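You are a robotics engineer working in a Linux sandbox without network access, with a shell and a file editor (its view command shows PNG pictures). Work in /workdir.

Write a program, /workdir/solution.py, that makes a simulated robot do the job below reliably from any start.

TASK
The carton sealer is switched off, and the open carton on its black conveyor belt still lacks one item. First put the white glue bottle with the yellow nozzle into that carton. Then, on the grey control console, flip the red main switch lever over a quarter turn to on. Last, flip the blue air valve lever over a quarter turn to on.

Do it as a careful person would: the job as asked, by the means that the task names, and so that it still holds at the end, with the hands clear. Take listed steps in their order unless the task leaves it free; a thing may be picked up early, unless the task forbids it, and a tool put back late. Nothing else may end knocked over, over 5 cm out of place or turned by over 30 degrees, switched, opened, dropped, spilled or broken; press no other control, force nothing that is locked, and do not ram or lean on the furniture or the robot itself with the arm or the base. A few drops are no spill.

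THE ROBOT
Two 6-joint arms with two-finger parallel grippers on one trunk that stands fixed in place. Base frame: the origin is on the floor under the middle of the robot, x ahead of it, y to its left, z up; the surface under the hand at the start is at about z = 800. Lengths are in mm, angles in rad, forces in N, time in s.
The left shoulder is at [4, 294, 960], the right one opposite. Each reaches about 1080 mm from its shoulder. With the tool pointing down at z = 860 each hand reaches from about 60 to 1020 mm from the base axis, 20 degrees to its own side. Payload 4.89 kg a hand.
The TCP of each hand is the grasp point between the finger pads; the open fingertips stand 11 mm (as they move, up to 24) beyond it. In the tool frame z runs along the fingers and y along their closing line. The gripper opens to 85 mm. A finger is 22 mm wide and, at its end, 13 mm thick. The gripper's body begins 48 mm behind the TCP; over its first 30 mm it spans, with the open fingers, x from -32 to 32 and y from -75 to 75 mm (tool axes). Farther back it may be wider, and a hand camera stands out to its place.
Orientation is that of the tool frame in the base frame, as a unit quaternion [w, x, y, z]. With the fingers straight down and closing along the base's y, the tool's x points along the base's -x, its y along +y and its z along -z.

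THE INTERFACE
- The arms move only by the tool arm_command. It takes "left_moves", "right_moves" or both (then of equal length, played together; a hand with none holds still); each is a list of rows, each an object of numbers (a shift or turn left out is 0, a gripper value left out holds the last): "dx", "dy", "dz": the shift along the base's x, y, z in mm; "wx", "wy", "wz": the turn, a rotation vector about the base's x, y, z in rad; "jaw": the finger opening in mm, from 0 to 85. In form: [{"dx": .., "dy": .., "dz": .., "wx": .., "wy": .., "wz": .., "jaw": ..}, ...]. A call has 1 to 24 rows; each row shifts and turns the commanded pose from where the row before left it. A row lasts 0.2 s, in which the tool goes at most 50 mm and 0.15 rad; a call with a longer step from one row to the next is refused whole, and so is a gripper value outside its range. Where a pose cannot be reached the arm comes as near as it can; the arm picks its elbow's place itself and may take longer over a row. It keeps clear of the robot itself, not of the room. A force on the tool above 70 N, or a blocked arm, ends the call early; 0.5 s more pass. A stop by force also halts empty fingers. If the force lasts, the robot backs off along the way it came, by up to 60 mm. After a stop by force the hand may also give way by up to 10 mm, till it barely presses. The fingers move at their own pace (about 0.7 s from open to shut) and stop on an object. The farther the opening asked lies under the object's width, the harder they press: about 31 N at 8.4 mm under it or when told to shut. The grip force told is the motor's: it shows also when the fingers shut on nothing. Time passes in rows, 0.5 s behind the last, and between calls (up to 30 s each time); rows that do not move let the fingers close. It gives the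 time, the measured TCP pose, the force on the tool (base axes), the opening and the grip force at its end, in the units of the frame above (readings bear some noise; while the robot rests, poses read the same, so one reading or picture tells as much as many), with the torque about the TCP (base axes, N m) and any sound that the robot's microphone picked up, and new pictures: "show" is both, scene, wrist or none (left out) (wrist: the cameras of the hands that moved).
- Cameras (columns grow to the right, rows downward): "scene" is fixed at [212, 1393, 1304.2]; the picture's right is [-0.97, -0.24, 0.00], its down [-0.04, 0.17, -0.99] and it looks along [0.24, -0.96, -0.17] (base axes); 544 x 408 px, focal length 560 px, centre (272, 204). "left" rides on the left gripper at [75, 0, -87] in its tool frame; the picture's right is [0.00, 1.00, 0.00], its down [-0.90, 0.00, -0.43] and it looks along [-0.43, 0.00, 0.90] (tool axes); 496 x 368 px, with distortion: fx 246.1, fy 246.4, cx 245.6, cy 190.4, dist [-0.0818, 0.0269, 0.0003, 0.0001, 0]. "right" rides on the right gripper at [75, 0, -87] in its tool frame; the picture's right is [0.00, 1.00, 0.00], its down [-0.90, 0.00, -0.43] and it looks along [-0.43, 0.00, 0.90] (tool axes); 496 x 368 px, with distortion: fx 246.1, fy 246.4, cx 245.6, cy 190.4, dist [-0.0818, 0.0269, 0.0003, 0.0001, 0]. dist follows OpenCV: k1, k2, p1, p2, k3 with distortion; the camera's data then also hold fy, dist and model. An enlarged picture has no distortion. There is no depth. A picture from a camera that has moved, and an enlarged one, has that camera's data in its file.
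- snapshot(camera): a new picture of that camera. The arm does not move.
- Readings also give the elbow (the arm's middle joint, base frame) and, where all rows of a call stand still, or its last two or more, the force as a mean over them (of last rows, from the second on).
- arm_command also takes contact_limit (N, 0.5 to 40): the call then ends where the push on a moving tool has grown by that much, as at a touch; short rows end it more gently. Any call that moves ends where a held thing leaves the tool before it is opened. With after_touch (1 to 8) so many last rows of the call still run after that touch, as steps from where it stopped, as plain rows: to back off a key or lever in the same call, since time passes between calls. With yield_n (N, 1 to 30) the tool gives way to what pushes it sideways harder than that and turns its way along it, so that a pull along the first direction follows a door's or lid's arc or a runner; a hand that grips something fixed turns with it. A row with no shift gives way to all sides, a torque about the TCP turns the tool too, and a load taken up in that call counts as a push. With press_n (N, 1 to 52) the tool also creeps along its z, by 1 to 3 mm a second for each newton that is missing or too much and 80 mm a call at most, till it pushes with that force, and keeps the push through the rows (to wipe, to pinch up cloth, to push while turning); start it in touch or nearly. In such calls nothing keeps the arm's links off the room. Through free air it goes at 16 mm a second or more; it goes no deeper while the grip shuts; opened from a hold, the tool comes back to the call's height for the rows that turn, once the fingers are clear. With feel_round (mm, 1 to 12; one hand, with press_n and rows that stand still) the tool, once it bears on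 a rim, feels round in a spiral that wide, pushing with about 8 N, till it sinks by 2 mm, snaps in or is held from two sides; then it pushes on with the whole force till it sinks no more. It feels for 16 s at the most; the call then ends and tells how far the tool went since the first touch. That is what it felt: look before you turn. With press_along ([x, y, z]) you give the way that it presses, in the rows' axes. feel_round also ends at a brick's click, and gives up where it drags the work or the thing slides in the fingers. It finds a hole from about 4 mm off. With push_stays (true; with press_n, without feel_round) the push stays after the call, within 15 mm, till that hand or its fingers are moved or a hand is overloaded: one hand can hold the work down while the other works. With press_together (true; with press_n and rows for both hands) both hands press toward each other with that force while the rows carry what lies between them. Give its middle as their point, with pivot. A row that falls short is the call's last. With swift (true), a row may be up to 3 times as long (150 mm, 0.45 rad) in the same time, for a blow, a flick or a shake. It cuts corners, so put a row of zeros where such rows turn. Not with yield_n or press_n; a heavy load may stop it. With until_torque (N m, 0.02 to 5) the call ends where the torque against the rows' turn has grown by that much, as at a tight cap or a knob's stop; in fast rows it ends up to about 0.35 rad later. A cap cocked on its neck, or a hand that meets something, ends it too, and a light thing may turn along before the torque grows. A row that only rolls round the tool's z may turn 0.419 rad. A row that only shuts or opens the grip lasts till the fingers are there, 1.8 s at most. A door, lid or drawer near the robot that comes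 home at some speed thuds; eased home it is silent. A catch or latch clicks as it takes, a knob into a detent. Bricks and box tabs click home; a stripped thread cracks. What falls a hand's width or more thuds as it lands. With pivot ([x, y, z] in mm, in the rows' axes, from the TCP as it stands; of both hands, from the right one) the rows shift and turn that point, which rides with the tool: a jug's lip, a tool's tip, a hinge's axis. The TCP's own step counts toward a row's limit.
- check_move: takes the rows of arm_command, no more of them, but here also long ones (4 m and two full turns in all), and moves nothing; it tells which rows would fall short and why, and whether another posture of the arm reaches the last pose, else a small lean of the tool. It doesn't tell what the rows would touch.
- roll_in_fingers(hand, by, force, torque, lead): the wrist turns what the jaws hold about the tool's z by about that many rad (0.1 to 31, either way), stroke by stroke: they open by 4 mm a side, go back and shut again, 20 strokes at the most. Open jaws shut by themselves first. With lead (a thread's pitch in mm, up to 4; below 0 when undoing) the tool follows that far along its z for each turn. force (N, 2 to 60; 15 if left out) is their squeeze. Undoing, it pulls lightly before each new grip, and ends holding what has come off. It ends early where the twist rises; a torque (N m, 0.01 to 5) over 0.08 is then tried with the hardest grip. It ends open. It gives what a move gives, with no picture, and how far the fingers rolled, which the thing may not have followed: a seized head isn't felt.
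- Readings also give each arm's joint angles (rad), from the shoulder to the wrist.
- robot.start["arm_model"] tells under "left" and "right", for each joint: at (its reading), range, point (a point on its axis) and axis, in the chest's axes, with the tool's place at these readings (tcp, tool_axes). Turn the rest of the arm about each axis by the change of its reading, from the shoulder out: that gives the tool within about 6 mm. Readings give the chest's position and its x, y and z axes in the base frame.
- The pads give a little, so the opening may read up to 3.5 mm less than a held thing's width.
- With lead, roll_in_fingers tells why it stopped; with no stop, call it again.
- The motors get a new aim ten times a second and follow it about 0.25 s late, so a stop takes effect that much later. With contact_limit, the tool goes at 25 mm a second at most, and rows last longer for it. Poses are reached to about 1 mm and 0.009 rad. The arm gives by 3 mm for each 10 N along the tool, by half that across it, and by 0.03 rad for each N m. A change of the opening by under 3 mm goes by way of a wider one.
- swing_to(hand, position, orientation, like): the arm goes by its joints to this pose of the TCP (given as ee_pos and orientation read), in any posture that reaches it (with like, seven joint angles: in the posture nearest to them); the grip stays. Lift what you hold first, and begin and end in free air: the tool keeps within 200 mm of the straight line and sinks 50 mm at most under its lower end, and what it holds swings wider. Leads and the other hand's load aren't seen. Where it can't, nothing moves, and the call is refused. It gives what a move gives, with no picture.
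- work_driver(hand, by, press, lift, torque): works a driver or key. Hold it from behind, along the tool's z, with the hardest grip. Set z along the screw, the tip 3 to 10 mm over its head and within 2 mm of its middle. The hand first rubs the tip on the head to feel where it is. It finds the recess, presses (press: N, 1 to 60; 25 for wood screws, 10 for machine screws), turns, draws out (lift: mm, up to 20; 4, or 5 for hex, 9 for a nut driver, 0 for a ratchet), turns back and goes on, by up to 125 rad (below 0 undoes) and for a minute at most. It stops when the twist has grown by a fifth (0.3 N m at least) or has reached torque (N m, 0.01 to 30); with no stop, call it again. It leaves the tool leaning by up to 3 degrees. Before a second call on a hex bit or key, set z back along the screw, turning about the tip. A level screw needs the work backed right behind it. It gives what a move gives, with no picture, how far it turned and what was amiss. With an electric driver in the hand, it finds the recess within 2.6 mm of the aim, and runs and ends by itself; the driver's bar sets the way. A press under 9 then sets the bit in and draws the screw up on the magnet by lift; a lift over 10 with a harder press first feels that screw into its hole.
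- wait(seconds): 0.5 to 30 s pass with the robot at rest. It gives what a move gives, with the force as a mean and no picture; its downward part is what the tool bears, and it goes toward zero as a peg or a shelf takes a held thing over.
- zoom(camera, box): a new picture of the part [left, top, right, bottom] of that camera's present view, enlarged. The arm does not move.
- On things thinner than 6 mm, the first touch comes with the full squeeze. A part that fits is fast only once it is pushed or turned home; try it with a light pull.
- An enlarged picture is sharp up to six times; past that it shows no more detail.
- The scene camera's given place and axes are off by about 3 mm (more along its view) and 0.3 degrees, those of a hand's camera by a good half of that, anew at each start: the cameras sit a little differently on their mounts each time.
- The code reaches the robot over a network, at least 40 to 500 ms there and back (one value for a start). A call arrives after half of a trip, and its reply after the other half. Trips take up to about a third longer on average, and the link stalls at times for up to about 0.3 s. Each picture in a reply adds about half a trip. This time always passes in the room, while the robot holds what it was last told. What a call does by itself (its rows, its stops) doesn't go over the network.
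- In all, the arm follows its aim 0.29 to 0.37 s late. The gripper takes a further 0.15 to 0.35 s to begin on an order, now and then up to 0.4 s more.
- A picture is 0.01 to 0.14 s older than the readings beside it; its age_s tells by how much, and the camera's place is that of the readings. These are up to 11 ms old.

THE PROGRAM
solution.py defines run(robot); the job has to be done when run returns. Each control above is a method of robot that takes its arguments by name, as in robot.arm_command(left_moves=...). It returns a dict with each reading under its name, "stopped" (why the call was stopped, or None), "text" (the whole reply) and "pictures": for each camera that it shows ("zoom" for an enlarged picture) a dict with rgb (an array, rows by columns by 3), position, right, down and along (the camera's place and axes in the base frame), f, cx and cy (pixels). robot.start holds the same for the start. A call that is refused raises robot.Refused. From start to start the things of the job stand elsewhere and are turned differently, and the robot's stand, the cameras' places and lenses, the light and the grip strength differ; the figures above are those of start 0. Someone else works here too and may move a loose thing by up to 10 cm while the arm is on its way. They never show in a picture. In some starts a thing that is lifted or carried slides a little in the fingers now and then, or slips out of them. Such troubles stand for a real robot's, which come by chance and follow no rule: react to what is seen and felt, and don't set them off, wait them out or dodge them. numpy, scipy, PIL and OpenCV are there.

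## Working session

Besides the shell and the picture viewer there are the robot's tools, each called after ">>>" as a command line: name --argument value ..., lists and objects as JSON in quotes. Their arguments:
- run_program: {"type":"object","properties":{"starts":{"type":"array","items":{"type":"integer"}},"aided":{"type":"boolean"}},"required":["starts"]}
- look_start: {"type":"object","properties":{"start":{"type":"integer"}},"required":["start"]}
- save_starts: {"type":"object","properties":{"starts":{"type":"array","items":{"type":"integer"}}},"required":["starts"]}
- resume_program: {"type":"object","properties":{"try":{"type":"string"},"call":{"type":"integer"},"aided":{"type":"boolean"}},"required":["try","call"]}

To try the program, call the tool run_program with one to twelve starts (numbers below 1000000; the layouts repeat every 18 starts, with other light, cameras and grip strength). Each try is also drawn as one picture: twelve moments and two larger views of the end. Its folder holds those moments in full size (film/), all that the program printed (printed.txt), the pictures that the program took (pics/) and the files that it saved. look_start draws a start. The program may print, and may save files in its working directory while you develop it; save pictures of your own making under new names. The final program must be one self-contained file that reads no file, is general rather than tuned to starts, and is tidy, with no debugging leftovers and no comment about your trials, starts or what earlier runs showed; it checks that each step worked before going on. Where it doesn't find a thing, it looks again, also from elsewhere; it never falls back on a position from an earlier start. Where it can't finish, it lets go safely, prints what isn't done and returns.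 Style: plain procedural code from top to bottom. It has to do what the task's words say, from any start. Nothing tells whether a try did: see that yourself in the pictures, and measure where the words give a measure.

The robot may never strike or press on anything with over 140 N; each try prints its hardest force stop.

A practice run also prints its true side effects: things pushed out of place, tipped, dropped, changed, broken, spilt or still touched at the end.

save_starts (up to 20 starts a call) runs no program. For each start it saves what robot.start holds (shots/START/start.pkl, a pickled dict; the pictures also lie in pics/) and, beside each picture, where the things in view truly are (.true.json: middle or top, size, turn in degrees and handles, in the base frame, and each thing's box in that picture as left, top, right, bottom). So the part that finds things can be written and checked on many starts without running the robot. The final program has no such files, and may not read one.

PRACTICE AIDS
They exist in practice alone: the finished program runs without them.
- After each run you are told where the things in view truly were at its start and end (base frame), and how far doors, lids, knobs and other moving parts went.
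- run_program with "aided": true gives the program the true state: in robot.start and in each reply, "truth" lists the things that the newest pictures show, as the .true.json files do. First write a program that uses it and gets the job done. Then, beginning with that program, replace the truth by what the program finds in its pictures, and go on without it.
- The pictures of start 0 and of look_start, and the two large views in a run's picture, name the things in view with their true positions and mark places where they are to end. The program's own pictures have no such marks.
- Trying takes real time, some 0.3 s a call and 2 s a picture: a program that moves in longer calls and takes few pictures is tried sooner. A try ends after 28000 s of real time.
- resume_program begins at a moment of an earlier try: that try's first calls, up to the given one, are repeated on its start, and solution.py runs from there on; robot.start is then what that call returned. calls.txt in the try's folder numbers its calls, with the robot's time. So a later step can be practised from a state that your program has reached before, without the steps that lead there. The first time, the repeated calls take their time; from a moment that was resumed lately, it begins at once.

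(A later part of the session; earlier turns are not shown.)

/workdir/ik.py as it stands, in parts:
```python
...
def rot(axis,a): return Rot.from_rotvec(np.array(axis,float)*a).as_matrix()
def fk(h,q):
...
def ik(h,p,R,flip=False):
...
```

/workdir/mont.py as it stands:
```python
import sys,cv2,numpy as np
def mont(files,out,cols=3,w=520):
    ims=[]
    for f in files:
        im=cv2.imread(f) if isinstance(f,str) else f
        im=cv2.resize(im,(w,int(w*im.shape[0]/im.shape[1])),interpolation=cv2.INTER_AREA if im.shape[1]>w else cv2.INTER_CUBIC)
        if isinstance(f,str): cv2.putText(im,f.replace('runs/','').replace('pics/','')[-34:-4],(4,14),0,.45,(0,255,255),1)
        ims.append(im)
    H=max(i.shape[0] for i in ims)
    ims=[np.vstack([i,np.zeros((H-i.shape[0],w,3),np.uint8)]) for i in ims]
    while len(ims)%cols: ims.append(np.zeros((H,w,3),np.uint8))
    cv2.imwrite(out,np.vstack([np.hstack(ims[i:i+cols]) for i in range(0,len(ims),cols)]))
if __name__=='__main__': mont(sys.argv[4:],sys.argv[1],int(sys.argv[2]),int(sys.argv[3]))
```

```bash
cd /workdir; cat > geo.py <<'E'
import numpy as np
SIDE={'left':1.0,'right':-1.0}
LO=np.array([-2.967,-1.658,0.035,-1.152,-2.967,-3.054]); HI=np.array([2.967,1.955,2.862,4.765,2.967,3.054])
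def fkv(h,Q):
    Q=np.atleast_2d(Q); q1,q2,q3,q4,q5,q6=[Q[:,i:i+1] for i in range(6)]
    o=np.zeros_like(q1); up=np.array([0,0,1.])
    u=np.hstack([np.cos(q1),-np.sin(q1),o]); n=np.hstack([np.sin(q1),np.cos(q1),o])
    B=np.array([60,420,960.])+0*u
    E=B+425*(u*np.sin(q2)+up*np.cos(q2))
    W1=E+392*(u*np.sin(q2+q3)+up*np.cos(q2+q3))-7*n
    t=q2+q3-q4; a=u*np.cos(t)-up*np.sin(t); b=u*np.sin(t)+up*np.cos(t)
    W2=W1-127*n; W3=W2+100*a
    z=-n*np.cos(q5)-b*np.sin(q5); y0=n*np.sin(q5)-b*np.cos(q5)
    x=-a*np.cos(q6)-y0*np.sin(q6); y=np.cross(z,x)
    M=np.array([1,SIDE[h],1.])
    R=np.stack([x*M,y*M*SIDE[h],z*M],-1)
    return (W3+242*z)*M,R,[v*M for v in (B,n,E,W1,W2,W3)]
def chain(a,b,r,k): return [(*(np.array(a,float)+(np.array(b,float)-a)*t),r) for t in np.linspace(0,1,k)]
def hand_balls(jaw):
    s=chain((0,0,-262),(0,0,-130),42,8)+chain((0,0,-110),(0,0,-80),36,2)+[(81,0,-101,22),(55,0,-113,14),(-45,0,-112,18),(-45,0,-94,18)]
    for g in (1,-1):
        s+=chain((0,g*57,-90),(0,g*max(57,jaw/2+18),-42),19,4)+chain((0,g*(jaw/2+14),-35),(0,g*(jaw/2+5),12),14,4)
    return np.array(s)
def bottle_balls():
    s=[]
    for g in (1,-1): s+=chain((g*13,0,14),(g*13,0,100),23,5)
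    return np.array(s)
def arm_balls(h,Q,tool):
    p,R,(B,n,E,W1,W2,W3)=fkv(h,Q)
    C=[];r=[]
    def seg(a,b,rad,k):
        for t in np.linspace(0,1,k): C.append(a+(b-a)*t); r.append(rad)
    seg(B-138*n,E-138*n,56,6); seg(E-138*n,E+5*n,60,3)
    seg(E-7*n+.15*(W1-E),W1,41,16)
    seg(W1+20*n,W2,43,7); seg(W2-.15*(W3-W2),W3,43,6)
    C=np.concatenate([np.stack(C,1),p[:,None]+np.einsum('nij,kj->nki',R,tool[:,:3])],1)
    return C,np.concatenate([r,tool[:,3]])
def carton_plates(c):
    x,y,yaw=c; X=np.array([np.cos(yaw),np.sin(yaw),0]); Y=np.array([-X[1],X[0],0]); Z=np.array([0,0,1.]); o=np.array([x,y,0.])
    P=[]
    for out,al,d,w,zh,lean in((X,Y,178,117,1057,17),(-X,Y,178,117,1057,3),(Y,X,118.5,178,1062,-3),(-Y,X,118.5,178,1062,-2)):
        v=Z*np.cos(np.radians(lean))-out*np.sin(np.radians(lean))
        P.append((o+out*d+Z*(zh+800)/2,al,Z,w,(zh-800)/2))
        P.append((o+out*d+Z*zh+58*v,al,v,w,58))
    cen=np.array([p[0] for p in P]); ax=np.array([[p[1],p[2],np.cross(p[1],p[2])] for p in P]); half=np.array([[p[3],p[4],2.5] for p in P])
    return cen,ax,half
def gaps(C,r,plates):
    cen,ax,half=plates
    L=np.abs(np.einsum('nkpj,pij->nkpi',C[:,:,None]-cen,ax))-half
    return np.linalg.norm(np.maximum(L,0),axis=-1)+np.minimum(L.max(-1),0)-r[:,None]
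E
cat > feas.py <<'E'
import json,sys,numpy as np
from geo import *
from ik import ik,rot
from scipy.optimize import minimize
DOWN=np.diag([-1.,1,-1])
def aim(az,tilt,roll): return rot([0,0,1],az)@rot([0,-1,0],tilt)@DOWN@rot([0,0,1],roll)
L=json.load(open('layouts.json'))
HB=hand_balls(40); rng=np.random.default_rng(0)
def best(h,c,m,G=148,upright=True):
    pl=carton_plates(c); X=np.array([np.cos(c[2]),np.sin(c[2])]); Y=np.array([-X[1],X[0]])
    def parts(q):
        p,R,_=fkv(h,q); p=p[0];R=R[0]
        return p,R
    def cons(q):
        C,r=arm_balls(h,q,HB); g=gaps(C,r,pl)[0].min(-1)
        p,R=parts(q); d=p[:2]-c[:2]
        return np.r_[g-m,175-33-8-abs(d@X),116-33-8-abs(d@Y),p[2]-(814+G-10),100*(.02-abs(R[2,1])) if upright else 1, 100*(-R[2,2]-.8)]
    res=[]
    for k in range(14):
        base=np.array([60,420*SIDE[h]]); d=np.array(c[:2])-base; az=np.arctan2(d[1],d[0]); 
        p=np.r_[c[:2]-d/np.linalg.norm(d)*rng.uniform(20,70)+rng.normal(0,15,2),rng.uniform(1020,1100)]
        q=None
        for t in np.arange(0,1,.1):
            q=ik(h,p,aim(az,t,rng.uniform(-3,3)))
            if q is not None: break
        if q is None: continue
        r=minimize(lambda q:parts(q)[0][2]/100,q,constraints=dict(type='ineq',fun=lambda q:cons(q)/100),bounds=list(zip(np.maximum(LO,[-9,-9,.2,-9,-9,-9]),HI)),method='SLSQP',options=dict(maxiter=80))
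        if cons(r.x).min()>-.5: res.append((r.fun*100,r.x))
    if not res: return None
    z,q=min(res,key=lambda a:a[0]); p,R=parts(q)
    return z-814-140,np.degrees(np.arccos(-R[2,2])),q
for s,l in L.items():
    c=np.array([*l['carton'][:2],np.radians(l['carton'][2])])
    o=[]
    for h in SIDE:
        b=best(h,c,8)
        o.append('%s none'%h if b is None else '%s gap %.0f tilt %.0f q %s'%(h,b[0],b[1],np.round(b[2],2)))
    print(s,*o,flush=True)
E
python3 -c "
from geo import *; import ik
q=np.array([.3,.4,.8,1.9,1.2,-.7])
for h in SIDE: print(np.abs(fkv(h,q)[0][0]-ik.fk(h,q)[0]).max(),np.abs(fkv(h,q)[1][0]-ik.fk(h,q)[1]).max())"
time OMP_NUM_THREADS=1 python3 feas.py
```

```text
2.2737367544323206e-13 3.0531133177191805e-16
2.2737367544323206e-13 3.0531133177191805e-16
0 left gap 3 tilt 22 q [0.09 1.15 0.2  0.96 1.57 0.02] right gap 241 tilt 37 q [ 0.52  0.91  0.37  1.87  1.29 -0.36]
1 left gap 73 tilt 22 q [0.32 1.15 0.2  1.72 1.45 2.89] right gap 33 tilt 2 q [0.11 1.14 0.2  1.34 1.54 2.45]
2 left gap 13 tilt 19 q [ 0.19  1.14  0.2   1.02  1.53 -2.97] right gap 41 tilt 6 q [0.4  1.14 0.2  1.43 1.53 2.92]
3 left gap 39 tilt 5 q [ 0.1   1.14  0.2   1.43  1.6  -2.62] right none
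4 left gap 93 tilt 27 q [0.24 1.15 0.2  1.8  1.4  2.76] right gap 106 tilt 35 q [0.21 1.16 0.2  1.89 1.26 2.62]
5 left gap 7 tilt 22 q [0.07 1.15 0.2  0.95 1.57 0.  ] right none
6 left gap 7 tilt 22 q [-0.1   1.15  0.2   0.95  1.57 -0.05] right none
7 left gap 16 tilt 14 q [0.3  1.14 0.2  1.09 1.58 3.01] right gap 21 tilt 13 q [ 0.3   1.14  0.2   1.16  1.43 -2.39]
8 left gap 28 tilt 3 q [0.36 1.14 0.2  1.29 1.56 2.85] right gap 14 tilt 17 q [0.26 1.14 0.2  1.04 1.6  3.05]
9 left gap 34 tilt 3 q [0.32 1.14 0.2  1.36 1.52 2.25] right gap 44 tilt 6 q [ 0.36  1.14  0.2   1.43  1.62 -2.9 ]
10 left gap 32 tilt 2 q [ 0.24  1.14  0.2   1.32  1.54 -2.67] right gap 3 tilt 21 q [ 0.26  1.15  0.2   0.99  1.55 -3.05]
11 left gap 35 tilt 2 q [0.19 1.14 0.2  1.35 1.54 2.59] right none
12 left gap 38 tilt 5 q [0.19 1.14 0.2  1.41 1.53 2.44] right gap 27 tilt 7 q [ 0.24  1.14  0.2   1.26  1.49 -2.16]
13 left gap 2 tilt 22 q [-0.17  0.91  0.67  1.19  1.57  0.05] right none
14 left gap 13 tilt 22 q [0.2  0.96 0.54 1.12 1.58 0.03] right gap 88 tilt 32 q [ 0.53  1.18  0.2   1.93  1.49 -0.09]
15 left gap 15 tilt 16 q [ 0.03  1.14  0.2   1.07  1.5  -2.83] right gap 107 tilt 34 q [ 0.38  1.16  0.2   1.92  1.33 -0.4 ]
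16 left gap 81 tilt 28 q [ 0.32  1.17  0.2   1.87  1.6  -3.05] right gap 8 tilt 20 q [0.19 1.14 0.2  1.   1.6  3.05]
17 left gap 24 tilt 7 q [ 0.19  1.14  0.2   1.22  1.54 -2.69] right gap 13 tilt 13 q [ 0.29  1.14  0.2   1.11  1.53 -3.04]
real	1m26.226s
user	1m25.965s
sys	0m0.145s
```

```bash
cd /workdir; mkdir -p src; cat > src/a_head.py <<'E'
"""Put the glue bottle into the open carton on the belt, then turn on the main switch and the air valve.

Lengths are in mm and angles in rad, in the robot's base frame.
"""
import cv2
import numpy as np
from scipy import ndimage
from scipy.optimize import least_squares, minimize
from scipy.spatial.transform import Rotation

UP = np.array([0.0, 0.0, 1.0])
BENCH_Z = 800.0

# The arms: the right one mirrors the left one.
SIDE = {"left": 1.0, "right": -1.0}
SHOULDER = np.array([60.0, 420.0, 960.0])
UPPER_ARM, FOREARM, WRIST_OFFSET, WRIST_LINK, TOOL_LENGTH = 425.0, 392.0, 134.0, 100.0, 242.0
JOINT_LOW = np.array([-2.9, -1.6, 0.2, -1.1, -2.9, -2.95])
JOINT_HIGH = np.array([2.9, 1.9, 2.8, 4.7, 2.9, 2.95])

# The bottle, measured from its foot.
BOTTLE_HEIGHT, CAP_HEIGHT, CAP_WIDTH = 175.0, 141.0, 28.0
CAP_ON_PADS = 11.0  # how far beyond the TCP the middle of the cap is held

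# The carton. Each side: outward direction, distance, half length, height of the fold, inward lean of the flap.
CARTON_FLOOR, CARTON_RIM, FLAP_LENGTH = 814.0, 1178.0, 116.0
CARTON_SIDES = (((1, 0), 178.0, 117.0, 1057.0, 0.30), ((-1, 0), 178.0, 117.0, 1057.0, 0.05),
                ((0, 1), 118.5, 178.0, 1062.0, -0.05), ((0, -1), 118.5, 178.0, 1062.0, -0.035))

E
cat > src/b_kin.py <<'E'

# ---------------------------------------------------------------- geometry of the arms

def turn(axis, angle):
    return Rotation.from_rotvec(np.asarray(axis, float) * angle).as_matrix()


def unit(v):
    return np.asarray(v, float) / np.linalg.norm(v)


def aim(heading, tilt=0.0, roll=0.0):
    """Tool axes: fingers down, tilted toward the heading, then rolled about their own line."""
    return turn(UP, heading) @ turn([0, -1, 0], tilt) @ np.diag([-1.0, 1.0, -1.0]) @ turn(UP, roll)


def heading_from_shoulder(hand, point):
    return np.arctan2(point[1] - SHOULDER[1] * SIDE[hand], point[0] - SHOULDER[0])


def forward(hand, joints):
    """TCPs, tool axes and the arm's skeleton for an array of postures."""
    q1, q2, q3, q4, q5, q6 = np.atleast_2d(joints).T[:, :, None]
    out = np.hstack([np.cos(q1), -np.sin(q1), 0 * q1])
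    side = np.hstack([np.sin(q1), np.cos(q1), 0 * q1])
    elbow = SHOULDER + UPPER_ARM * (out * np.sin(q2) + UP * np.cos(q2))
    wrist1 = elbow + FOREARM * (out * np.sin(q2 + q3) + UP * np.cos(q2 + q3)) - 7 * side
    pitch = q2 + q3 - q4
    link = out * np.cos(pitch) - UP * np.sin(pitch)
    normal = out * np.sin(pitch) + UP * np.cos(pitch)
    wrist2 = wrist1 - (WRIST_OFFSET - 7) * side
    wrist3 = wrist2 + WRIST_LINK * link
    z = -side * np.cos(q5) - normal * np.sin(q5)
    x = -link * np.cos(q6) - (side * np.sin(q5) - normal * np.cos(q5)) * np.sin(q6)
    mirror = np.array([1.0, SIDE[hand], 1.0])
    axes = np.stack([x * mirror, np.cross(z, x) * mirror * SIDE[hand], z * mirror], -1)
    skeleton = [v * mirror for v in (SHOULDER + 0 * out, side, elbow, wrist1, wrist2, wrist3)]
    return (wrist3 + TOOL_LENGTH * z) * mirror, axes, skeleton


def tool_pose(hand, joints):
    tcp, axes, _ = forward(hand, joints)
    return tcp[0], axes[0]


def inverse(hand, tcp, axes):
    """The elbow-up posture for a tool pose, or None where it is out of reach."""
    mirror = np.diag([1.0, SIDE[hand], 1.0])
    x, _, z = (mirror @ axes @ mirror).T
    wrist = mirror @ np.asarray(tcp, float) - TOOL_LENGTH * z - SHOULDER
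    radius = np.hypot(wrist[0], wrist[1])
    if radius < WRIST_OFFSET + 20:
        return None
    heading = np.arctan2(wrist[1], wrist[0]) + np.arcsin(WRIST_OFFSET / radius)
    out = np.array([np.cos(heading), np.sin(heading), 0.0])
    side = np.cross(UP, out)
    link = unit(np.cross(z, side))
    far, high = (wrist - WRIST_LINK * link) @ out, (wrist - WRIST_LINK * link)[2]
    bend = (far ** 2 + high ** 2 - UPPER_ARM ** 2 - FOREARM ** 2) / (2 * UPPER_ARM * FOREARM)
    if abs(bend) > 1:
        return None
    q3 = np.arccos(bend)
    q2 = np.arctan2(far, high) - np.arctan2(FOREARM * np.sin(q3), UPPER_ARM + FOREARM * bend)
    q4 = (q2 + q3 - np.arctan2(-link[2], link @ out) + 1.3) % (2 * np.pi) - 1.3
    q6 = np.arctan2(x @ np.cross(z, link), -x @ link)
    joints = np.array([-heading, q2, q3, q4, np.arccos(-z @ side), q6])
    return joints if np.all((joints >= JOINT_LOW) & (joints <= JOINT_HIGH)) else None


def ball_chain(start, end, radius, count):
    return [(*point, radius) for point in np.linspace(start, end, count)]


def hand_balls(jaw):
    """Balls (x, y, z, radius) in the tool frame that cover the hand and its camera."""
    balls = ball_chain((0, 0, -262), (0, 0, -130), 41, 8) + ball_chain((0, 0, -110), (0, 0, -80), 36, 2)
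    balls += [(81, 0, -101, 22), (55, 0, -113, 14), (-45, 0, -112, 18), (-45, 0, -94, 18)]
    for s in (1, -1):
        balls += ball_chain((0, s * 57, -90), (0, s * max(57, jaw / 2 + 18), -42), 19, 4)
        balls += ball_chain((0, s * (jaw / 2 + 14), -35), (0, s * (jaw / 2 + 5), 12), 14, 4)
    return np.array(balls, float)


def bottle_balls(cap, foot):
    """Balls that cover the bottle, whichever way it faces."""
    return np.array(ball_chain(foot + 0.15 * (cap - foot), foot + 0.7 * (cap - foot), 36, 5))


def arm_balls(hand, joints, tool_balls):
    """Middles (posture, ball, xyz) and radii of the balls that cover the arm and the tool."""
    tcp, axes, (shoulder, side, elbow, wrist1, wrist2, wrist3) = forward(hand, joints)
    links = ((shoulder - 138 * side, elbow - 138 * side, 56, 6), (elbow - 138 * side, elbow, 60, 3),
             (0.85 * elbow + 0.15 * wrist1 - 6 * side, wrist1, 41, 16), (wrist1 + 20 * side, wrist2, 42, 7),
             (1.15 * wrist2 - 0.15 * wrist3, wrist3, 42, 6))
    middles = [np.linspace(a, b, count, axis=1) for a, b, _, count in links]
    middles.append(tcp[:, None] + np.einsum("nij,kj->nki", axes, tool_balls[:, :3]))
    radii = [np.full(count, radius) for _, _, radius, count in links] + [tool_balls[:, 3]]
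    return np.concatenate(middles, 1), np.concatenate(radii)


def carton_panels(carton):
    """The four walls and four flaps as boxes: (middle, axes as rows, half sizes)."""
    spin = turn(UP, carton[2])
    panels = []
    for outward, distance, half, fold, lean in CARTON_SIDES:
        out = spin @ [*outward, 0]
        along = np.cross(UP, out)
        foot = np.array([carton[0], carton[1], BENCH_Z]) + distance * out
        rise = UP * np.cos(lean) - out * np.sin(lean)
        wall = (fold - BENCH_Z) / 2
        panels.append((foot + wall * UP, [along, UP, out], [half, wall, 2.5]))
        panels.append((foot + 2 * wall * UP + rise * FLAP_LENGTH / 2, [along, rise, np.cross(along, rise)],
                       [half, FLAP_LENGTH / 2, 2.5]))
    return panels


def clearances(hand, joints, tool_balls, boxes):
    """The gap from every ball of the arm to the nearest box, for an array of postures."""
    middles, radii = arm_balls(hand, joints, tool_balls)
    centre, axes, half = (np.array([box[i] for box in boxes], float) for i in range(3))
    beyond = np.abs(np.einsum("nkbj,bij->nkbi", middles[:, :, None] - centre, axes)) - half
    distance = np.linalg.norm(np.maximum(beyond, 0), axis=-1) + np.minimum(beyond.max(-1), 0)
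    return distance.min(-1) - radii


def with_slopes(function):
    """For a function of an array of points: its value and its Jacobian at one point."""
    def slopes(x):
        values = function(np.vstack([x, x + 1e-5 * np.eye(len(x))]))
        return (values[1:] - values[0]).T / 1e-5
    return (lambda x: function(x[None])[0]), slopes

E
cat > src/c_plan.py <<'E'

# ---------------------------------------------------------------- planning the way into the carton

LEAST_GAP, EASY_GAP = 7.0, 20.0
RELEASE_JAW = 48.0


def plan_release(hand, carton, boxes):
    """The posture that brings a bottle, hanging upright by its cap, lowest into the carton.

    Returns the posture and the height that is then left under the bottle, or None.
    """
    tool = hand_balls(RELEASE_JAW)
    spin = turn(UP, carton[2])[:2, :2]

    def cap_of(x):
        tcp, axes, _ = forward(hand, x[:, :6])
        return tcp + CAP_ON_PADS * axes[:, :, 2], axes

    def cost(x):
        cap, axes = cap_of(x)
        return (cap[:, 2] - 50 * x[:, 6] - 60 * axes[:, 2, 2] ** 2 * 0.5 + 0.3 * x[:, 5] ** 2)[:, None] / 100

    def limits(x):
        cap, axes = cap_of(x)
        inside = np.abs((cap[:, :2] - carton[:2]) @ spin)
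        level = 0.02 - np.abs(axes[:, 2, 1])
        return np.column_stack([clearances(hand, x[:, :6], tool, boxes) / 100 - x[:, 6:],
                                ([130, 70] - inside) / 100, (cap[:, 2] - CAP_HEIGHT - CARTON_FLOOR + 6) / 100,
                                level, -axes[:, 2, 2] - 0.85])

    cost_at, cost_slopes = with_slopes(cost)
    limits_at, limit_slopes = with_slopes(limits)
    heading = heading_from_shoulder(hand, carton)
    near = carton[:2] - 50 * np.array([np.cos(heading), np.sin(heading)])
    best = None
    for roll in np.linspace(-2.8, 2.8, 9):
        for height in (1030, 1110):
            seeds = (inverse(hand, [*near, height], aim(heading, tilt, roll)) for tilt in np.arange(0, 1.0, 0.1))
            seed = next((q for q in seeds if q is not None), None)
            if seed is None:
                continue
            found = minimize(lambda x: cost_at(x)[0], [*seed, LEAST_GAP / 100], jac=lambda x: cost_slopes(x)[0],
                             method="SLSQP", constraints=dict(type="ineq", fun=limits_at, jac=limit_slopes),
                             bounds=[*zip(JOINT_LOW, JOINT_HIGH), (LEAST_GAP / 100, EASY_GAP / 100)],
                             options=dict(maxiter=60, ftol=1e-4))
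            if limits_at(found.x).min() > -0.005 and (best is None or found.fun < best.fun):
                best = found
    if best is None:
        return None
    return best.x[:6], cap_of(best.x[None])[0][0, 2] - CAP_HEIGHT - CARTON_FLOOR


def plan_way_out(hand, release, cap, foot, boxes):
    """Postures that lift the held bottle (cap and foot in the tool frame) from the release posture over the rim."""
    tool = np.vstack([hand_balls(RELEASE_JAW), bottle_balls(cap, foot)])
    way = [release]
    tcp, axes = tool_pose(hand, release)
    height = tcp[2]
    while (tcp + axes @ foot)[2] < CARTON_RIM + 50 and len(way) < 40:
        height += 18
        wanted = min(EASY_GAP + 5, LEAST_GAP + 3 * len(way))

        def misfit(q):
            tcps, frames, _ = forward(hand, q)
            lean = (frames @ unit(cap - foot))[:, :2]
            return np.column_stack([tcps[:, 2] - height, 6 * lean, (q - way[-1]) * [150, 40, 40, 40, 40, 30],
                                    2 * np.maximum(0, wanted - clearances(hand, q, tool, boxes)),
                                    30 * np.maximum(0, 0.35 - q[:, 2])])

        misfit_at, misfit_slopes = with_slopes(misfit)
        seed = np.clip(way[-1], JOINT_LOW + 1e-4, JOINT_HIGH - 1e-4)
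        way.append(least_squares(misfit_at, seed, misfit_slopes, (JOINT_LOW, JOINT_HIGH), max_nfev=30).x)
        tcp, axes = tool_pose(hand, way[-1])
    return np.array(way), clearances(hand, np.array(way), tool, boxes).min(1)

E
cat > tplan.py <<'E'
import json,time,sys
exec(open('src/a_head.py').read()+open('src/b_kin.py').read()+open('src/c_plan.py').read())
np.set_printoptions(precision=2,suppress=True,linewidth=200)
L=json.load(open('layouts.json'))
for s,l in L.items():
    c=np.array([*l['carton'][:2],np.radians(l['carton'][2])]); bx=carton_panels(c)
    for h in SIDE:
        t=time.time(); r=plan_release(h,c,bx)
        if r is None: continue
        q,gap=r; p,R=tool_pose(h,q); cap=np.array([0,0,CAP_ON_PADS]); foot=cap-CAP_HEIGHT*R[2]
        if gap>100: continue
        way,cl=plan_way_out(h,q,cap,foot,bx)
        P,Rs,_=forward(h,way); lean=np.degrees(np.arccos(np.clip((Rs@unit(cap-foot))[:,2],-1,1)))
        print(s,h,'gap %.0f alpha %.0f'%(gap,np.degrees(np.arcsin(R[2,0]))),q,'n',len(way),'cl %.0f %.0f lean %.0f'%(cl[0],cl.min(),lean.max()),'top',P[-1].round(),'%.1fs'%(time.time()-t),flush=True)
E
OMP_NUM_THREADS=1 python3 tplan.py
```

```text
0 left gap -6 alpha 15 [0.06 1.15 0.2  1.09 1.57 0.06] n 23 cl 10 10 lean 34 top [ 761.  182. 1356.] 1.0s
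1 left gap 55 alpha 20 [0.32 1.16 0.2  1.7  1.46 2.9 ] n 20 cl 7 7 lean 32 top [ 861.  -26. 1362.] 2.4s
1 right gap 19 alpha 0 [0.11 1.14 0.2  1.33 1.55 2.45] n 22 cl 7 7 lean 36 top [ 852. -172. 1363.] 2.0s
2 left gap -0 alpha -17 [ 0.19  1.14  0.2   1.05  1.53 -2.95] n 23 cl 7 7 lean 37 top [ 744.  129. 1361.] 0.9s
2 right gap 26 alpha 5 [0.4  1.14 0.2  1.42 1.57 2.82] n 21 cl 7 7 lean 35 top [ 795.   38. 1352.] 1.3s
3 left gap 24 alpha 5 [0.09 1.14 0.2  1.41 1.53 2.32] n 22 cl 7 7 lean 35 top [ 877.  191. 1368.] 1.8s
4 left gap 74 alpha 25 [0.24 1.15 0.2  1.77 1.4  2.74] n 19 cl 7 7 lean 28 top [ 896.   29. 1363.] 2.1s
5 left gap -5 alpha 17 [ 0.04  1.13  0.24  1.07  1.56 -0.04] n 23 cl 7 7 lean 34 top [ 754.  230. 1356.] 1.2s
6 left gap -6 alpha 18 [-0.1   1.15  0.2   1.04  1.57  0.06] n 23 cl 7 7 lean 37 top [ 788.  348. 1356.] 1.2s
7 left gap 2 alpha -13 [0.31 1.14 0.2  1.12 1.6  2.95] n 23 cl 7 7 lean 38 top [ 748.   78. 1364.] 1.5s
7 right gap 6 alpha -9 [0.33 1.14 0.2  1.18 1.59 2.87] n 22 cl 7 7 lean 38 top [ 767.  -39. 1350.] 1.0s
8 left gap 14 alpha -4 [ 0.35  1.14  0.2   1.28  1.52 -2.22] n 22 cl 7 7 lean 37 top [ 771.  -10. 1358.] 1.4s
8 right gap 1 alpha -16 [0.26 1.14 0.2  1.07 1.6  2.95] n 23 cl 7 7 lean 39 top [ 745. -108. 1362.] 1.1s
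9 left gap 20 alpha 2 [0.32 1.14 0.2  1.35 1.53 2.26] n 22 cl 7 7 lean 36 top [ 810.   47. 1364.] 3.1s
9 right gap 26 alpha 4 [ 0.36  1.14  0.2   1.4   1.61 -2.89] n 21 cl 7 7 lean 39 top [ 825.   11. 1352.] 1.4s
10 left gap 17 alpha -1 [0.24 1.14 0.2  1.31 1.57 2.35] n 22 cl 7 7 lean 36 top [ 812.   83. 1361.] 1.9s
10 right gap -6 alpha 15 [ 0.26  1.15  0.2   1.09  1.57 -0.08] n 23 cl 10 6 lean 41 top [ 752.  -61. 1356.] 1.2s
11 left gap 20 alpha 1 [0.19 1.14 0.2  1.35 1.55 1.4 ] n 21 cl 7 7 lean 42 top [ 892.  123. 1346.] 1.1s
12 left gap 23 alpha 4 [0.19 1.14 0.2  1.4  1.54 2.45] n 22 cl 7 7 lean 36 top [ 847.   98. 1367.] 2.6s
12 right gap 11 alpha -6 [0.25 1.14 0.2  1.23 1.6  2.95] n 22 cl 7 7 lean 40 top [ 808.  -61. 1355.] 1.8s
13 left gap -6 alpha 15 [-0.17  0.94  0.61  1.29  1.57 -0.07] n 24 cl 10 10 lean 34 top [ 766.  358. 1374.] 1.4s
14 left gap 0 alpha 18 [0.02 1.14 0.2  1.03 1.57 0.06] n 23 cl 7 7 lean 33 top [ 738.  223. 1362.] 2.0s
14 right gap 71 alpha -30 [ 0.53  1.18  0.2   1.89  1.52 -0.06] n 19 cl 7 7 lean 37 top [ 801.  205. 1360.] 1.3s
15 left gap 2 alpha -14 [ 0.04  1.14  0.2   1.1   1.54 -2.91] n 23 cl 7 7 lean 37 top [ 792.  218. 1364.] 2.1s
15 right gap 82 alpha 31 [0.39 1.17 0.2  1.9  1.45 2.9 ] n 19 cl 7 7 lean 26 top [ 843.   84. 1370.] 2.2s
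16 right gap -5 alpha 18 [ 0.16  1.14  0.21  1.04  1.57 -0.01] n 23 cl 7 7 lean 37 top [ 746. -148. 1356.] 1.0s
17 left gap 9 alpha -7 [ 0.18  1.14  0.2   1.21  1.53 -2.7 ] n 22 cl 7 7 lean 36 top [ 791.   92. 1353.] 2.2s
17 right gap -0 alpha -11 [0.28 1.15 0.2  1.16 1.63 2.73] n 23 cl 7 7 lean 38 top [ 757.  -79. 1361.] 1.8s
```

```bash
cd /workdir; cat > src/d_move.py <<'E'

# ---------------------------------------------------------------- moving

latest = {}  # the newest readings


def note(reply):
    latest.update(reply)
    return reply


def pose_now(hand):
    w, x, y, z = latest[hand + "_orientation"]
    return np.array(latest[hand + "_ee_pos"], float), Rotation.from_quat([x, y, z, w]).as_matrix()


def joints_now(hand):
    return np.array(latest[hand + "_joint angles"], float)[[0, 1, 3, 4, 5, 6]]


def play(robot, hand, rows, **options):
    """Run rows, in as many calls as they need. False if a call was stopped."""
    for first in range(0, len(rows), 24):
        if note(robot.arm_command(**{hand + "_moves": rows[first:first + 24]}, **options))["stopped"]:
            return False
    return True


def rows_through(hand, poses, step):
    """Rows that lead from the present pose through the given ones, at most step mm at a time."""
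    rows = []
    here, facing = pose_now(hand)
    for tcp, axes in poses:
        shift, spin = tcp - here, Rotation.from_matrix(axes @ facing.T).as_rotvec()
        count = int(max(np.linalg.norm(shift) / step, np.linalg.norm(spin) / min(0.14, step / 220))) + 1
        rows += [dict(zip(("dx", "dy", "dz", "wx", "wy", "wz"), map(float, np.r_[shift, spin] / count)))] * count
        here, facing = tcp, axes
    return rows


def move(robot, hand, poses, step=40.0, **options):
    return play(robot, hand, rows_through(hand, poses, step), **options)


def joint_line(start, end):
    return np.linspace(start, end, int(np.abs((end - start) * [2.5, 2.5, 1.5, 1, 1, 1]).max() / 0.13) + 2)[1:]


def move_joints(robot, hand, postures, step=40.0, **options):
    return move(robot, hand, [tool_pose(hand, q) for q in postures], step, **options)


def set_jaw(robot, hand, opening):
    play(robot, hand, [{"jaw": float(opening)}, {}, {}])
    return latest[hand + "_width"]

E
cat > body.py <<'E'
import json
LAY=%s
def rep(tag,h):
    tr=[t for t in latest.get('truth',[]) if 'glue' in t['name']]
    p,R=pose_now(h); s=''
    if tr:
        b=tr[0]; s='centre_in_tool %%s tilt %%s c %%s'%%(np.round(R.T@(np.array(b['centre'])-p),1),b['tilt'],b['centre'])
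    print(tag,latest['time'],p,'w',latest[h+'_width'],'ff',latest[h+'_finger_force'],'F',latest.get(h+'_mean force'),latest[h+'_wrist_force'],'T',latest[h+'_wrist_torque'],np.round(joints_now(h),2),s,latest['stopped'],[l for l in latest['text'].split('\n') if 'sound' in l or 'hear' in l or 'short' in l])
def run(robot):
    note(robot.start); h='left'
    b=[t for t in latest['truth'] if 'glue' in t['name']][0]
    lay=min(LAY.values(),key=lambda l:np.hypot(*(np.array(l['bottle'][:2])-b['centre'][:2])))
    c=np.array([*lay['carton'][:2],np.radians(lay['carton'][2])]); bx=carton_panels(c)
    q,gap=plan_release(h,c,bx); p,R=tool_pose(h,q); cap=np.array([0,0,CAP_ON_PADS]); foot=cap-CAP_HEIGHT*R[2]
    way,cl=plan_way_out(h,q,cap,foot,bx); print(gap,q)
    def grasp(b):
        capw=np.array([*b['centre'][:2],800+CAP_HEIGHT]); opts=[]
        for psi in np.arange(0,6.28,.1):
            Rg=turn(UP,psi)@R; pg=capw-Rg@cap; qs=[inverse(h,pg+UP*d,Rg) for d in(0,250)]
            if all(x is not None for x in qs): opts.append((abs(qs[0][5]-way[-1][5]*.8),pg,Rg,qs[1]))
        return min(opts,key=lambda o:o[0])[1:]
    pg,Rg,qh=grasp(b)
    move_joints(robot,h,joint_line(joints_now(h),qh)); set_jaw(robot,h,65)
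    move(robot,h,[(pg+UP*80,Rg)],show='wrist'); rep('above',h)
    b=[t for t in latest['truth'] if 'glue' in t['name']][0]; pg,Rg,qh=grasp(b)
    move(robot,h,[(pg+UP*60,Rg),(pg,Rg)],20,show='wrist'); rep('at',h)
    play(robot,h,[{}]*4); rep('still',h)
    set_jaw(robot,h,0); rep('grip',h)
    move(robot,h,[(pg+UP*20,Rg)],10); play(robot,h,[{}]*4,show='wrist'); rep('lift',h)
    move(robot,h,[(pg+UP*330,Rg)],30,show='wrist'); rep('high',h)
    move_joints(robot,h,joint_line(joints_now(h),way[-1]),30,show='wrist'); rep('top',h)
    move_joints(robot,h,way[-2:10:-1],20,show='both'); rep('mid',h)
    move_joints(robot,h,way[10:2:-1],20,show='wrist'); rep('low',h)
    move_joints(robot,h,way[2::-1],10,contact_limit=3,show='both'); rep('end',h); print(p,q,latest['text'])
    set_jaw(robot,h,RELEASE_JAW); play(robot,h,[{}]*4,show='wrist'); rep('open',h)
    move_joints(robot,h,way[1:],20,show='wrist'); rep('out',h)
E
cat > mk.sh <<'E'
python3 - <<'P'
import glob
s=''.join(open(f).read() for f in ['src/a_head.py','src/b_kin.py','src/c_plan.py','src/d_move.py'])
open('solution.py','w').write(s+open('body.py').read()%open('layouts.json').read())
P
E
bash mk.sh
```

```text
(no output)
```

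>>> run_program --starts '[0,4]' --aided true

```text
start 0: the program ran to its end; ended at 44 s after 17 calls; force stops 0; side effects: none; picture: runs/007_start0/film.png
truly, at the start (base frame, mm): craft glue bottle middle [429.0, 354.0, 887.0], turned 78.0 degrees; main switch middle [590.0, -70.0, 872.0], turned to 0.0 degrees (shut 0.0, open 90.0); air valve middle [590.0, -150.0, 872.0], turned to 0.0 degrees (shut 0.0, open 90.0); reset button middle [505.0, -175.0, 866.0], slid to -0.0 (shut 0.0, open 5.0); stop button middle [505.0, -120.0, 866.0], slid to -0.0 (shut 0.0, open 5.0); jog button middle [505.0, -230.0, 866.0], slid to -0.0 (shut 0.0, open 5.0); start button middle [505.0, -65.0, 866.0], slid to -0.0 (shut 0.0, open 5.0)
truly, at the end (base frame, mm): craft glue bottle middle [851.0, 238.0, 901.0], turned 58.0 degrees; open carton top [906.0, 157.0, 814.0], turned 130.0 degrees; main switch middle [590.0, -70.0, 872.0], turned to 0.0 degrees (shut 0.0, open 90.0); air valve middle [590.0, -150.0, 872.0], turned to 0.0 degrees (shut 0.0, open 90.0); back flap of the open carton middle [814.0, 78.0, 1120.0], turned to -3.0 degrees (shut 90.0, open 0.0); leading flap of the open carton middle [801.0, 280.0, 1113.0], turned to 17.0 degrees (shut 90.0, open 0.0); front flap of the open carton middle [997.0, 235.0, 1120.0], turned to -2.0 degrees (shut 90.0, open 0.0); trailing flap of the open carton middle [1020.0, 24.0, 1115.0], turned to 3.0 degrees (shut 90.0, open 0.0); reset button middle [505.0, -175.0, 866.0], slid to -0.0 (shut 0.0, open 5.0); stop button middle [505.0, -120.0, 866.0], slid to -0.0 (shut 0.0, open 5.0); jog button middle [505.0, -230.0, 866.0], slid to -0.0 (shut 0.0, open 5.0); start button middle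 [505.0, -65.0, 866.0], slid to -0.0 (shut 0.0, open 5.0)
truly, parts that move: main switch turns from 0 (shut) to 90 (open) degrees: 0 at the start, 0 to 0 on the way, 0 at the end; air valve turns from 0 (shut) to 90 (open) degrees: 0 at the start, 0 to 0 on the way, 0 at the end; reset button slides from 0 (shut) to 5 (open) mm: -0 at the start, -0 to -0 on the way, -0 at the end; stop button slides from 0 (shut) to 5 (open) mm: -0 at the start, -0 to -0 on the way, -0 at the end; jog button slides from 0 (shut) to 5 (open) mm: -0 at the start, -0 to -0 on the way, -0 at the end; start button slides from 0 (shut) to 5 (open) mm: -0 at the start, -0 to -0 on the way, -0 at the end; leading flap of the open carton turns from 90 (shut) to 0 (open) degrees: 17 at the start, 17 to 17 on the way, 17 at the end; back flap of the open carton turns from 90 (shut) to 0 (open) degrees: -3 at the start, -3 to -3 on the way, -3 at the end
 None []
top 23.5 [ 760.9  179.9 1357. ] w 29.0 ff 30.2 F [-0.07, -0.02, -2.69] [0.1, 0.0, -2.5] T [0.01, 0.12, 0.0] [0.1  0.6  0.32 1.24 1.43 0.21] centre_in_tool [-15.4  -0.4  63.6] tilt 33 c [795.0, 170.0, 1302.0] None []
mid 27.1 [ 848.9  173.2 1156.8] w 29.0 ff 30.2 F [-0.07, -0.02, -2.69] [0.2, -1.0, -2.9] T [0.04, 0.08, 0.0] [0.1  0.86 0.32 1.29 1.43 0.2 ] centre_in_tool [-14.7  -0.1  63.8] tilt 20 c [869.0, 165.0, 1095.0] None []
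low 29.9 [ 856.4  210.2 1015.7] w 29.0 ff 30.0 F [-0.07, -0.02, -2.69] [-0.7, 0.2, -2.6] T [0.03, 0.01, 0.01] [0.08 1.06 0.24 1.14 1.51 0.12] centre_in_tool [-15.1   0.   63.1] tilt 5 c [861.0, 208.0, 951.0] None []
end 33.2 [853.3 238.  966.9] w 29.0 ff 30.3 F [-0.07, -0.02, -2.69] [-0.4, -0.3, -2.5] T [0.01, -0.01, -0.03] [0.06 1.14 0.19 1.08 1.57 0.06] centre_in_tool [-15.5  -0.8  63. ] tilt 1 c [852.0, 238.0, 902.0] stopped in row 8 (left hand): the force on the tool changed by as much as was asked; the commanded pose now lies on the row's line, as far along as the tool got []
[854.9411333  240.18295643 959.62030389] [0.05757716 1.15018689 0.2        1.08667898 1.57173062 0.05997502] time: 33.2
left_ee_pos: [853.3, 238.0, 966.9]
left_orientation: [-0.13, -0.003, 0.992, 0.006]
left_wrist_force: [-0.4, -0.3, -2.5]
left_wrist_torque: [0.01, -0.01, -0.03]
left_width: 29.0
left_finger_force: 30.3
left_joint angles: [0.059, 1.145, 0.0, 0.192, 1.077, 1.566, 0.063]
left_elbow: [446.3, 386.9, 1134.8]
right_ee_pos: [357.8, -150.6, 1275.3]
right_orientation: [0.001, 0.0, 1.0, 0.0]
right_wrist_force: [-1.2, 0.1, -0.1]
right_wrist_torque: [-0.03, 0.0, 0.01]
right_width: 85.4
right_finger_force: 0.0
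right_joint angles: [0.394, -0.208, 0.0, 1.41, 1.204, 1.571, 0.394]
right_elbow: [-22.2, -446.1, 1376.7]
left joints allow a turn about the tool's z of: [2.967, -2.967]
chest position: [-0.2, -0.1, 960.2]
chest axes: [[1.0, 0.0, 0.0], [0.0, 1.0, 0.0], [0.0, 0.0, 1.0]]
stopped in row 8 (left hand): the force on the tool changed by as much as was asked; the commanded pose now lies on the row's line, as far along as the tool got
open 36.6 [853.4 237.9 966.9] w 47.8 ff 0.1 F [0.03, 0.16, 0.02] [0.1, -1.2, -0.6] T [0.01, 0.0, 0.05] [0.06 1.14 0.19 1.08 1.57 0.06] centre_in_tool [-14.7  -0.7  64.3] tilt 0 c [851.0, 238.0, 901.0] None []
out 44.0 [ 762.   182.  1354.9] w 47.8 ff 0.0 F [0.03, 0.16, 0.02] [0.2, 0.0, 0.0] T [0.03, 0.01, 0.01] [0.1  0.58 0.34 1.26 1.43 0.21] centre_in_tool [ 41.7 138.7 442.9] tilt 0 c [851.0, 238.0, 901.0] None []

start 4: the program ran to its end; ended at 50 s after 17 calls; force stops 0; side effects: none; picture: runs/007_start4/film.png
truly, at the start (base frame, mm): craft glue bottle middle [377.0, 535.0, 887.0], turned 54.0 degrees; main switch middle [640.0, -20.0, 872.0], turned to 0.0 degrees (shut 0.0, open 90.0); air valve middle [640.0, -100.0, 872.0], turned to 0.0 degrees (shut 0.0, open 90.0); light bulb box middle [555.0, 301.0, 859.0], turned -82.0 degrees
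truly, at the end (base frame, mm): craft glue bottle middle [462.0, 465.0, 821.0], turned 46.0 degrees; open carton top [999.0, 3.0, 814.0], turned -174.0 degrees; main switch middle [640.0, -20.0, 872.0], turned to 0.0 degrees (shut 0.0, open 90.0); air valve middle [640.0, -100.0, 872.0], turned to 0.0 degrees (shut 0.0, open 90.0); leading flap of the open carton middle [839.0, -14.0, 1113.0], turned to 17.0 degrees (shut 90.0, open 0.0); front flap of the open carton middle [986.0, 122.0, 1120.0], turned to -2.0 degrees (shut 90.0, open 0.0); back flap of the open carton middle [1012.0, -118.0, 1120.0], turned to -3.0 degrees (shut 90.0, open 0.0); trailing flap of the open carton middle [1173.0, 21.0, 1115.0], turned to 3.0 degrees (shut 90.0, open 0.0)
truly, parts that move: main switch turns from 0 (shut) to 90 (open) degrees: 0 at the start, 0 to 0 on the way, 0 at the end; air valve turns from 0 (shut) to 90 (open) degrees: 0 at the start, 0 to 0 on the way, 0 at the end; front flap of the open carton turns from 90 (shut) to 0 (open) degrees: -2 at the start, -2 to -2 on the way, -2 at the end; leading flap of the open carton turns from 90 (shut) to 0 (open) degrees: 17 at the start, 17 to 17 on the way, 17 at the end; back flap of the open carton turns from 90 (shut) to 0 (open) degrees: -3 at the start, -3 to -3 on the way, -3 at the end; trailing flap of the open carton turns from 90 (shut) to 0 (open) degrees: 3 at the start, 3 to 3 on the way, 3 at the end; speed dial turns from 0 (shut) to 90 (open) degrees: 45 at the start, 45 to 45 on the way, 45 at the end; start button slides from 0 (shut) to 5 (open) mm: -0 at the start, -0 to -0 on the way, -0 at the end
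 1197.3] w 0.1 ff 27.1 F [0.08, -0.02, 0.03] [0.8, -0.4, 0.0] T [0.03, 0.02, -0.01] [-1.05 -0.73  2.02  1.59  1.23  2.26] centre_in_tool [-89.9  90.7 371.7] tilt 90 c [462.0, 465.0, 821.0] stopped in row 10 (left hand): the held thing left the tool; the commanded pose is now the measured one ['heard: thud']
top 33.1 [ 894.6   29.3 1362.3] w 0.1 ff 27.0 F [0.08, -0.02, 0.03] [0.2, 0.2, 0.3] T [-0.02, -0.02, 0.01] [0.24 0.78 0.35 2.05 1.38 2.77] centre_in_tool [-805.6   -8.6 -144.7] tilt 90 c [462.0, 465.0, 821.0] None []
mid 35.4 [ 944.3   19.8 1238.5] w 0.1 ff 27.2 F [0.08, -0.02, 0.03] [0.1, -0.5, 0.5] T [0.01, 0.01, -0.03] [0.24 0.94 0.3  2.03 1.37 2.76] centre_in_tool [-758.8  -11.8 -170.7] tilt 90 c [462.0, 465.0, 821.0] None []
low 38.3 [ 973.5   10.9 1090.9] w 0.1 ff 27.3 F [0.08, -0.02, 0.03] [0.0, -0.2, 0.4] T [0.01, 0.0, -0.03] [0.24 1.13 0.21 1.95 1.38 2.72] centre_in_tool [-712.2    2.  -183. ] tilt 90 c [462.0, 465.0, 821.0] None []
end 41.5 [ 949.7   22.9 1039.8] w 0.1 ff 27.2 F [0.08, -0.02, 0.03] [0.1, -0.2, -0.1] T [-0.06, 0.0, 0.02] [0.24 1.14 0.22 1.78 1.4  2.74] centre_in_tool [-687.4  -35.6  -86.3] tilt 90 c [462.0, 465.0, 821.0] None []
[ 950.22665685   23.46755091 1038.87852512] [0.23953091 1.15312963 0.2        1.76772986 1.40471304 2.7359644 ] time: 41.5
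left_ee_pos: [949.7, 22.9, 1039.8]
left_orientation: [0.063, 0.919, -0.325, 0.213]
left_wrist_force: [0.1, -0.2, -0.1]
left_wrist_torque: [-0.06, 0.0, 0.02]
left_width: 0.1
left_finger_force: 27.2
left_joint angles: [0.241, 1.141, 0.0, 0.223, 1.782, 1.405, 2.737]
left_elbow: [430.9, 321.8, 1140.1]
right_ee_pos: [374.6, -102.4, 1319.6]
right_orientation: [0.0, 0.0, 1.0, 0.0]
right_wrist_force: [0.7, -0.3, 0.0]
right_wrist_torque: [0.02, 0.02, 0.02]
right_width: 85.2
right_finger_force: 0.0
right_joint angles: [0.485, -0.054, 0.0, 1.155, 1.101, 1.571, 0.487]
right_elbow: [36.9, -426.7, 1384.3]
left joints allow a turn about the tool's z of: [5.76, -0.175]
chest position: [0.2, -0.0, 960.1]
chest axes: [[1.0, 0.0, -0.0001], [0.0, 1.0, 0.0], [0.0001, 0.0, 1.0]]
open 45.2 [ 949.5   22.9 1039.8] w 47.9 ff 0.1 F [0.17, 0.08, 0.01] [-0.3, -1.4, -0.1] T [0.03, 0.0, -0.03] [0.24 1.14 0.22 1.78 1.4  2.74] centre_in_tool [-687.4  -34.6  -85.4] tilt 90 c [462.0, 465.0, 821.0] None []
out 50.0 [ 895.3   29.5 1361.5] w 47.9 ff 0.0 F [0.17, 0.08, 0.01] [-0.4, -0.3, 0.4] T [0.05, 0.0, 0.01] [0.24 0.79 0.34 2.04 1.37 2.78] centre_in_tool [-805.3  -14.5 -144.2] tilt 90 c [462.0, 465.0, 821.0] None []
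```

```bash
cd /workdir; head -7 runs/007_start4/printed.txt | cut -c1-330; head -7 runs/007_start0/printed.txt | cut -c1-330;  cat runs/007_start4/calls.txt | head -12; python3 mont.py view/a.png 4 400 $(ls runs/007_start4/pics/0*_left.png | sed -n 2,5p) $(ls runs/007_start0/pics/0*_left.png | sed -n '3,4p;9p;11p')
```

```text
73.94901133231497 [0.23953091 1.15312963 0.2        1.76772986 1.40471304 2.7359644 ]
above 11.2 [ 373.6  534.3 1031. ] w 65.4 ff 0.2 F [0.16, 0.07, 0.22] [-0.3, -0.4, 0.1] T [0.0, 0.02, 0.01] [-1.04 -0.77  2.46  1.98  1.24  2.27] centre_in_tool [-59.    2.7 131.4] tilt 0 c [377.0, 535.0, 887.0] None []
at 13.2 [371.9 534.  951.6] w 65.4 ff 0.2 F [0.16, 0.07, 0.22] [0.2, 0.0, -0.4] T [0.02, -0.03, -0.02] [-1.05 -0.7   2.65  2.25  1.23  2.26] centre_in_tool [-23.2   1.1  60.5] tilt 0 c [377.0, 535.0, 887.0] None []
still 14.9 [371.8 534.  951.6] w 65.4 ff 0.0 F [0.0, 0.09, 0.0] [-1.0, 0.9, -1.0] T [-0.03, 0.01, 0.0] [-1.05 -0.7   2.65  2.25  1.23  2.26] centre_in_tool [-23.1   1.1  60.5] tilt 0 c [377.0, 535.0, 887.0] None []
grip 17.1 [371.8 533.9 951.6] w 29.1 ff 33.6 F [0.04, -0.11, 0.08] [0.6, -0.1, 0.6] T [0.01, 0.01, -0.01] [-1.05 -0.7   2.65  2.24  1.23  2.26] centre_in_tool [-23.1   0.9  60.6] tilt 0 c [377.0, 535.0, 887.0] None []
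lift 19.9 [371.9 534.  969.7] w 28.6 ff 34.0 F [0.08, -0.02, 0.03] [-0.2, -0.3, -0.4] T [0.02, 0.04, 0.01] [-1.05 -0.73  2.6   2.17  1.23  2.26] centre_in_tool [-29.4   0.5  76.5] tilt 1 c [378.0, 536.0, 888.0] None []
high 22.6 [ 373.3  535.8 1197.3] w 0.1 ff 27.1 F [0.08, -0.02, 0.03] [0.8, -0.4, 0.0] T [0.03, 0.02, -0.01] [-1.05 -0.73  2.02  1.59  1.23  2.26] centre_in_tool [-89.9  90.7 371.7] tilt 90 c [462.0, 465.0, 821.0] stopped in row 10 (left hand): the held thing left the tool; the commanded pose is now the measured one ['heard: thud
-5.999995879794142 [0.05757716 1.15018689 0.2        1.08667898 1.57173062 0.05997502]
above 7.8 [ 434.2  354.9 1031. ] w 65.0 ff 0.0 F [-0.18, 0.04, -0.06] [-1.3, 0.4, 0.1] T [0.0, 0.03, 0.03] [-0.21 -0.15  1.95  1.54  1.54  0.18] centre_in_tool [-32.7  -1.2 140.3] tilt 0 c [429.0, 354.0, 887.0] None []
at 9.7 [430.2 353.9 951.4] w 65.0 ff 0.0 F [-0.18, 0.04, -0.06] [0.0, -0.8, -0.2] T [-0.01, 0.0, 0.0] [-0.21 -0.09  2.12  1.76  1.54  0.19] centre_in_tool [-15.7  -0.4  62.5] tilt 0 c [429.0, 354.0, 887.0] None []
still 11.3 [430.2 354.  951.5] w 65.0 ff 0.1 F [0.04, 0.07, 0.08] [0.3, 0.1, 0.0] T [0.01, 0.01, 0.01] [-0.21 -0.09  2.12  1.77  1.54  0.19] centre_in_tool [-15.7  -0.5  62.6] tilt 0 c [429.0, 354.0, 887.0] None []
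grip 13.9 [430.2 353.9 951.5] w 29.5 ff 31.0 F [-0.13, -0.07, 0.04] [-0.7, 0.3, -0.1] T [0.04, 0.01, 0.0] [-0.21 -0.09  2.12  1.77  1.54  0.19] centre_in_tool [-15.8  -0.4  62.6] tilt 0 c [429.0, 354.0, 887.0] None []
lift 16.9 [432.9 356.6 971.7] w 29.5 ff 30.6 F [-0.07, -0.02, -2.69] [0.1, -0.2, -3.0] T [-0.01, 0.0, -0.03] [-0.22 -0.11  2.07  1.71  1.54  0.18] centre_in_tool [-15.5  -1.1  61.8] tilt 0 c [432.0, 356.0, 908.0] None []
high 19.8 [ 429.4  356.4 1281.4] w 29.5 ff 30.9 F [-0.07, -0.02, -2.69] [0.4, 0.8, -3.3] T [0.0, -0.05, 0.03] [-0.21 -0.1   1.26  0.89  1.54  0.19] centre_in_tool [-15.9  -0.5  62.4] tilt 1 c [428.0, 357.0, 1217.0] None []
1 7.7 s arm_command
2 9.4 s arm_command
3 11.2 s arm_command
4 13.2 s arm_command
5 14.9 s arm_command
6 17.1 s arm_command
7 18.4 s arm_command
8 19.9 s arm_command
9 22.6 s arm_command
10 28.2 s arm_command
11 33.1 s arm_command
12 35.4 s arm_command
```

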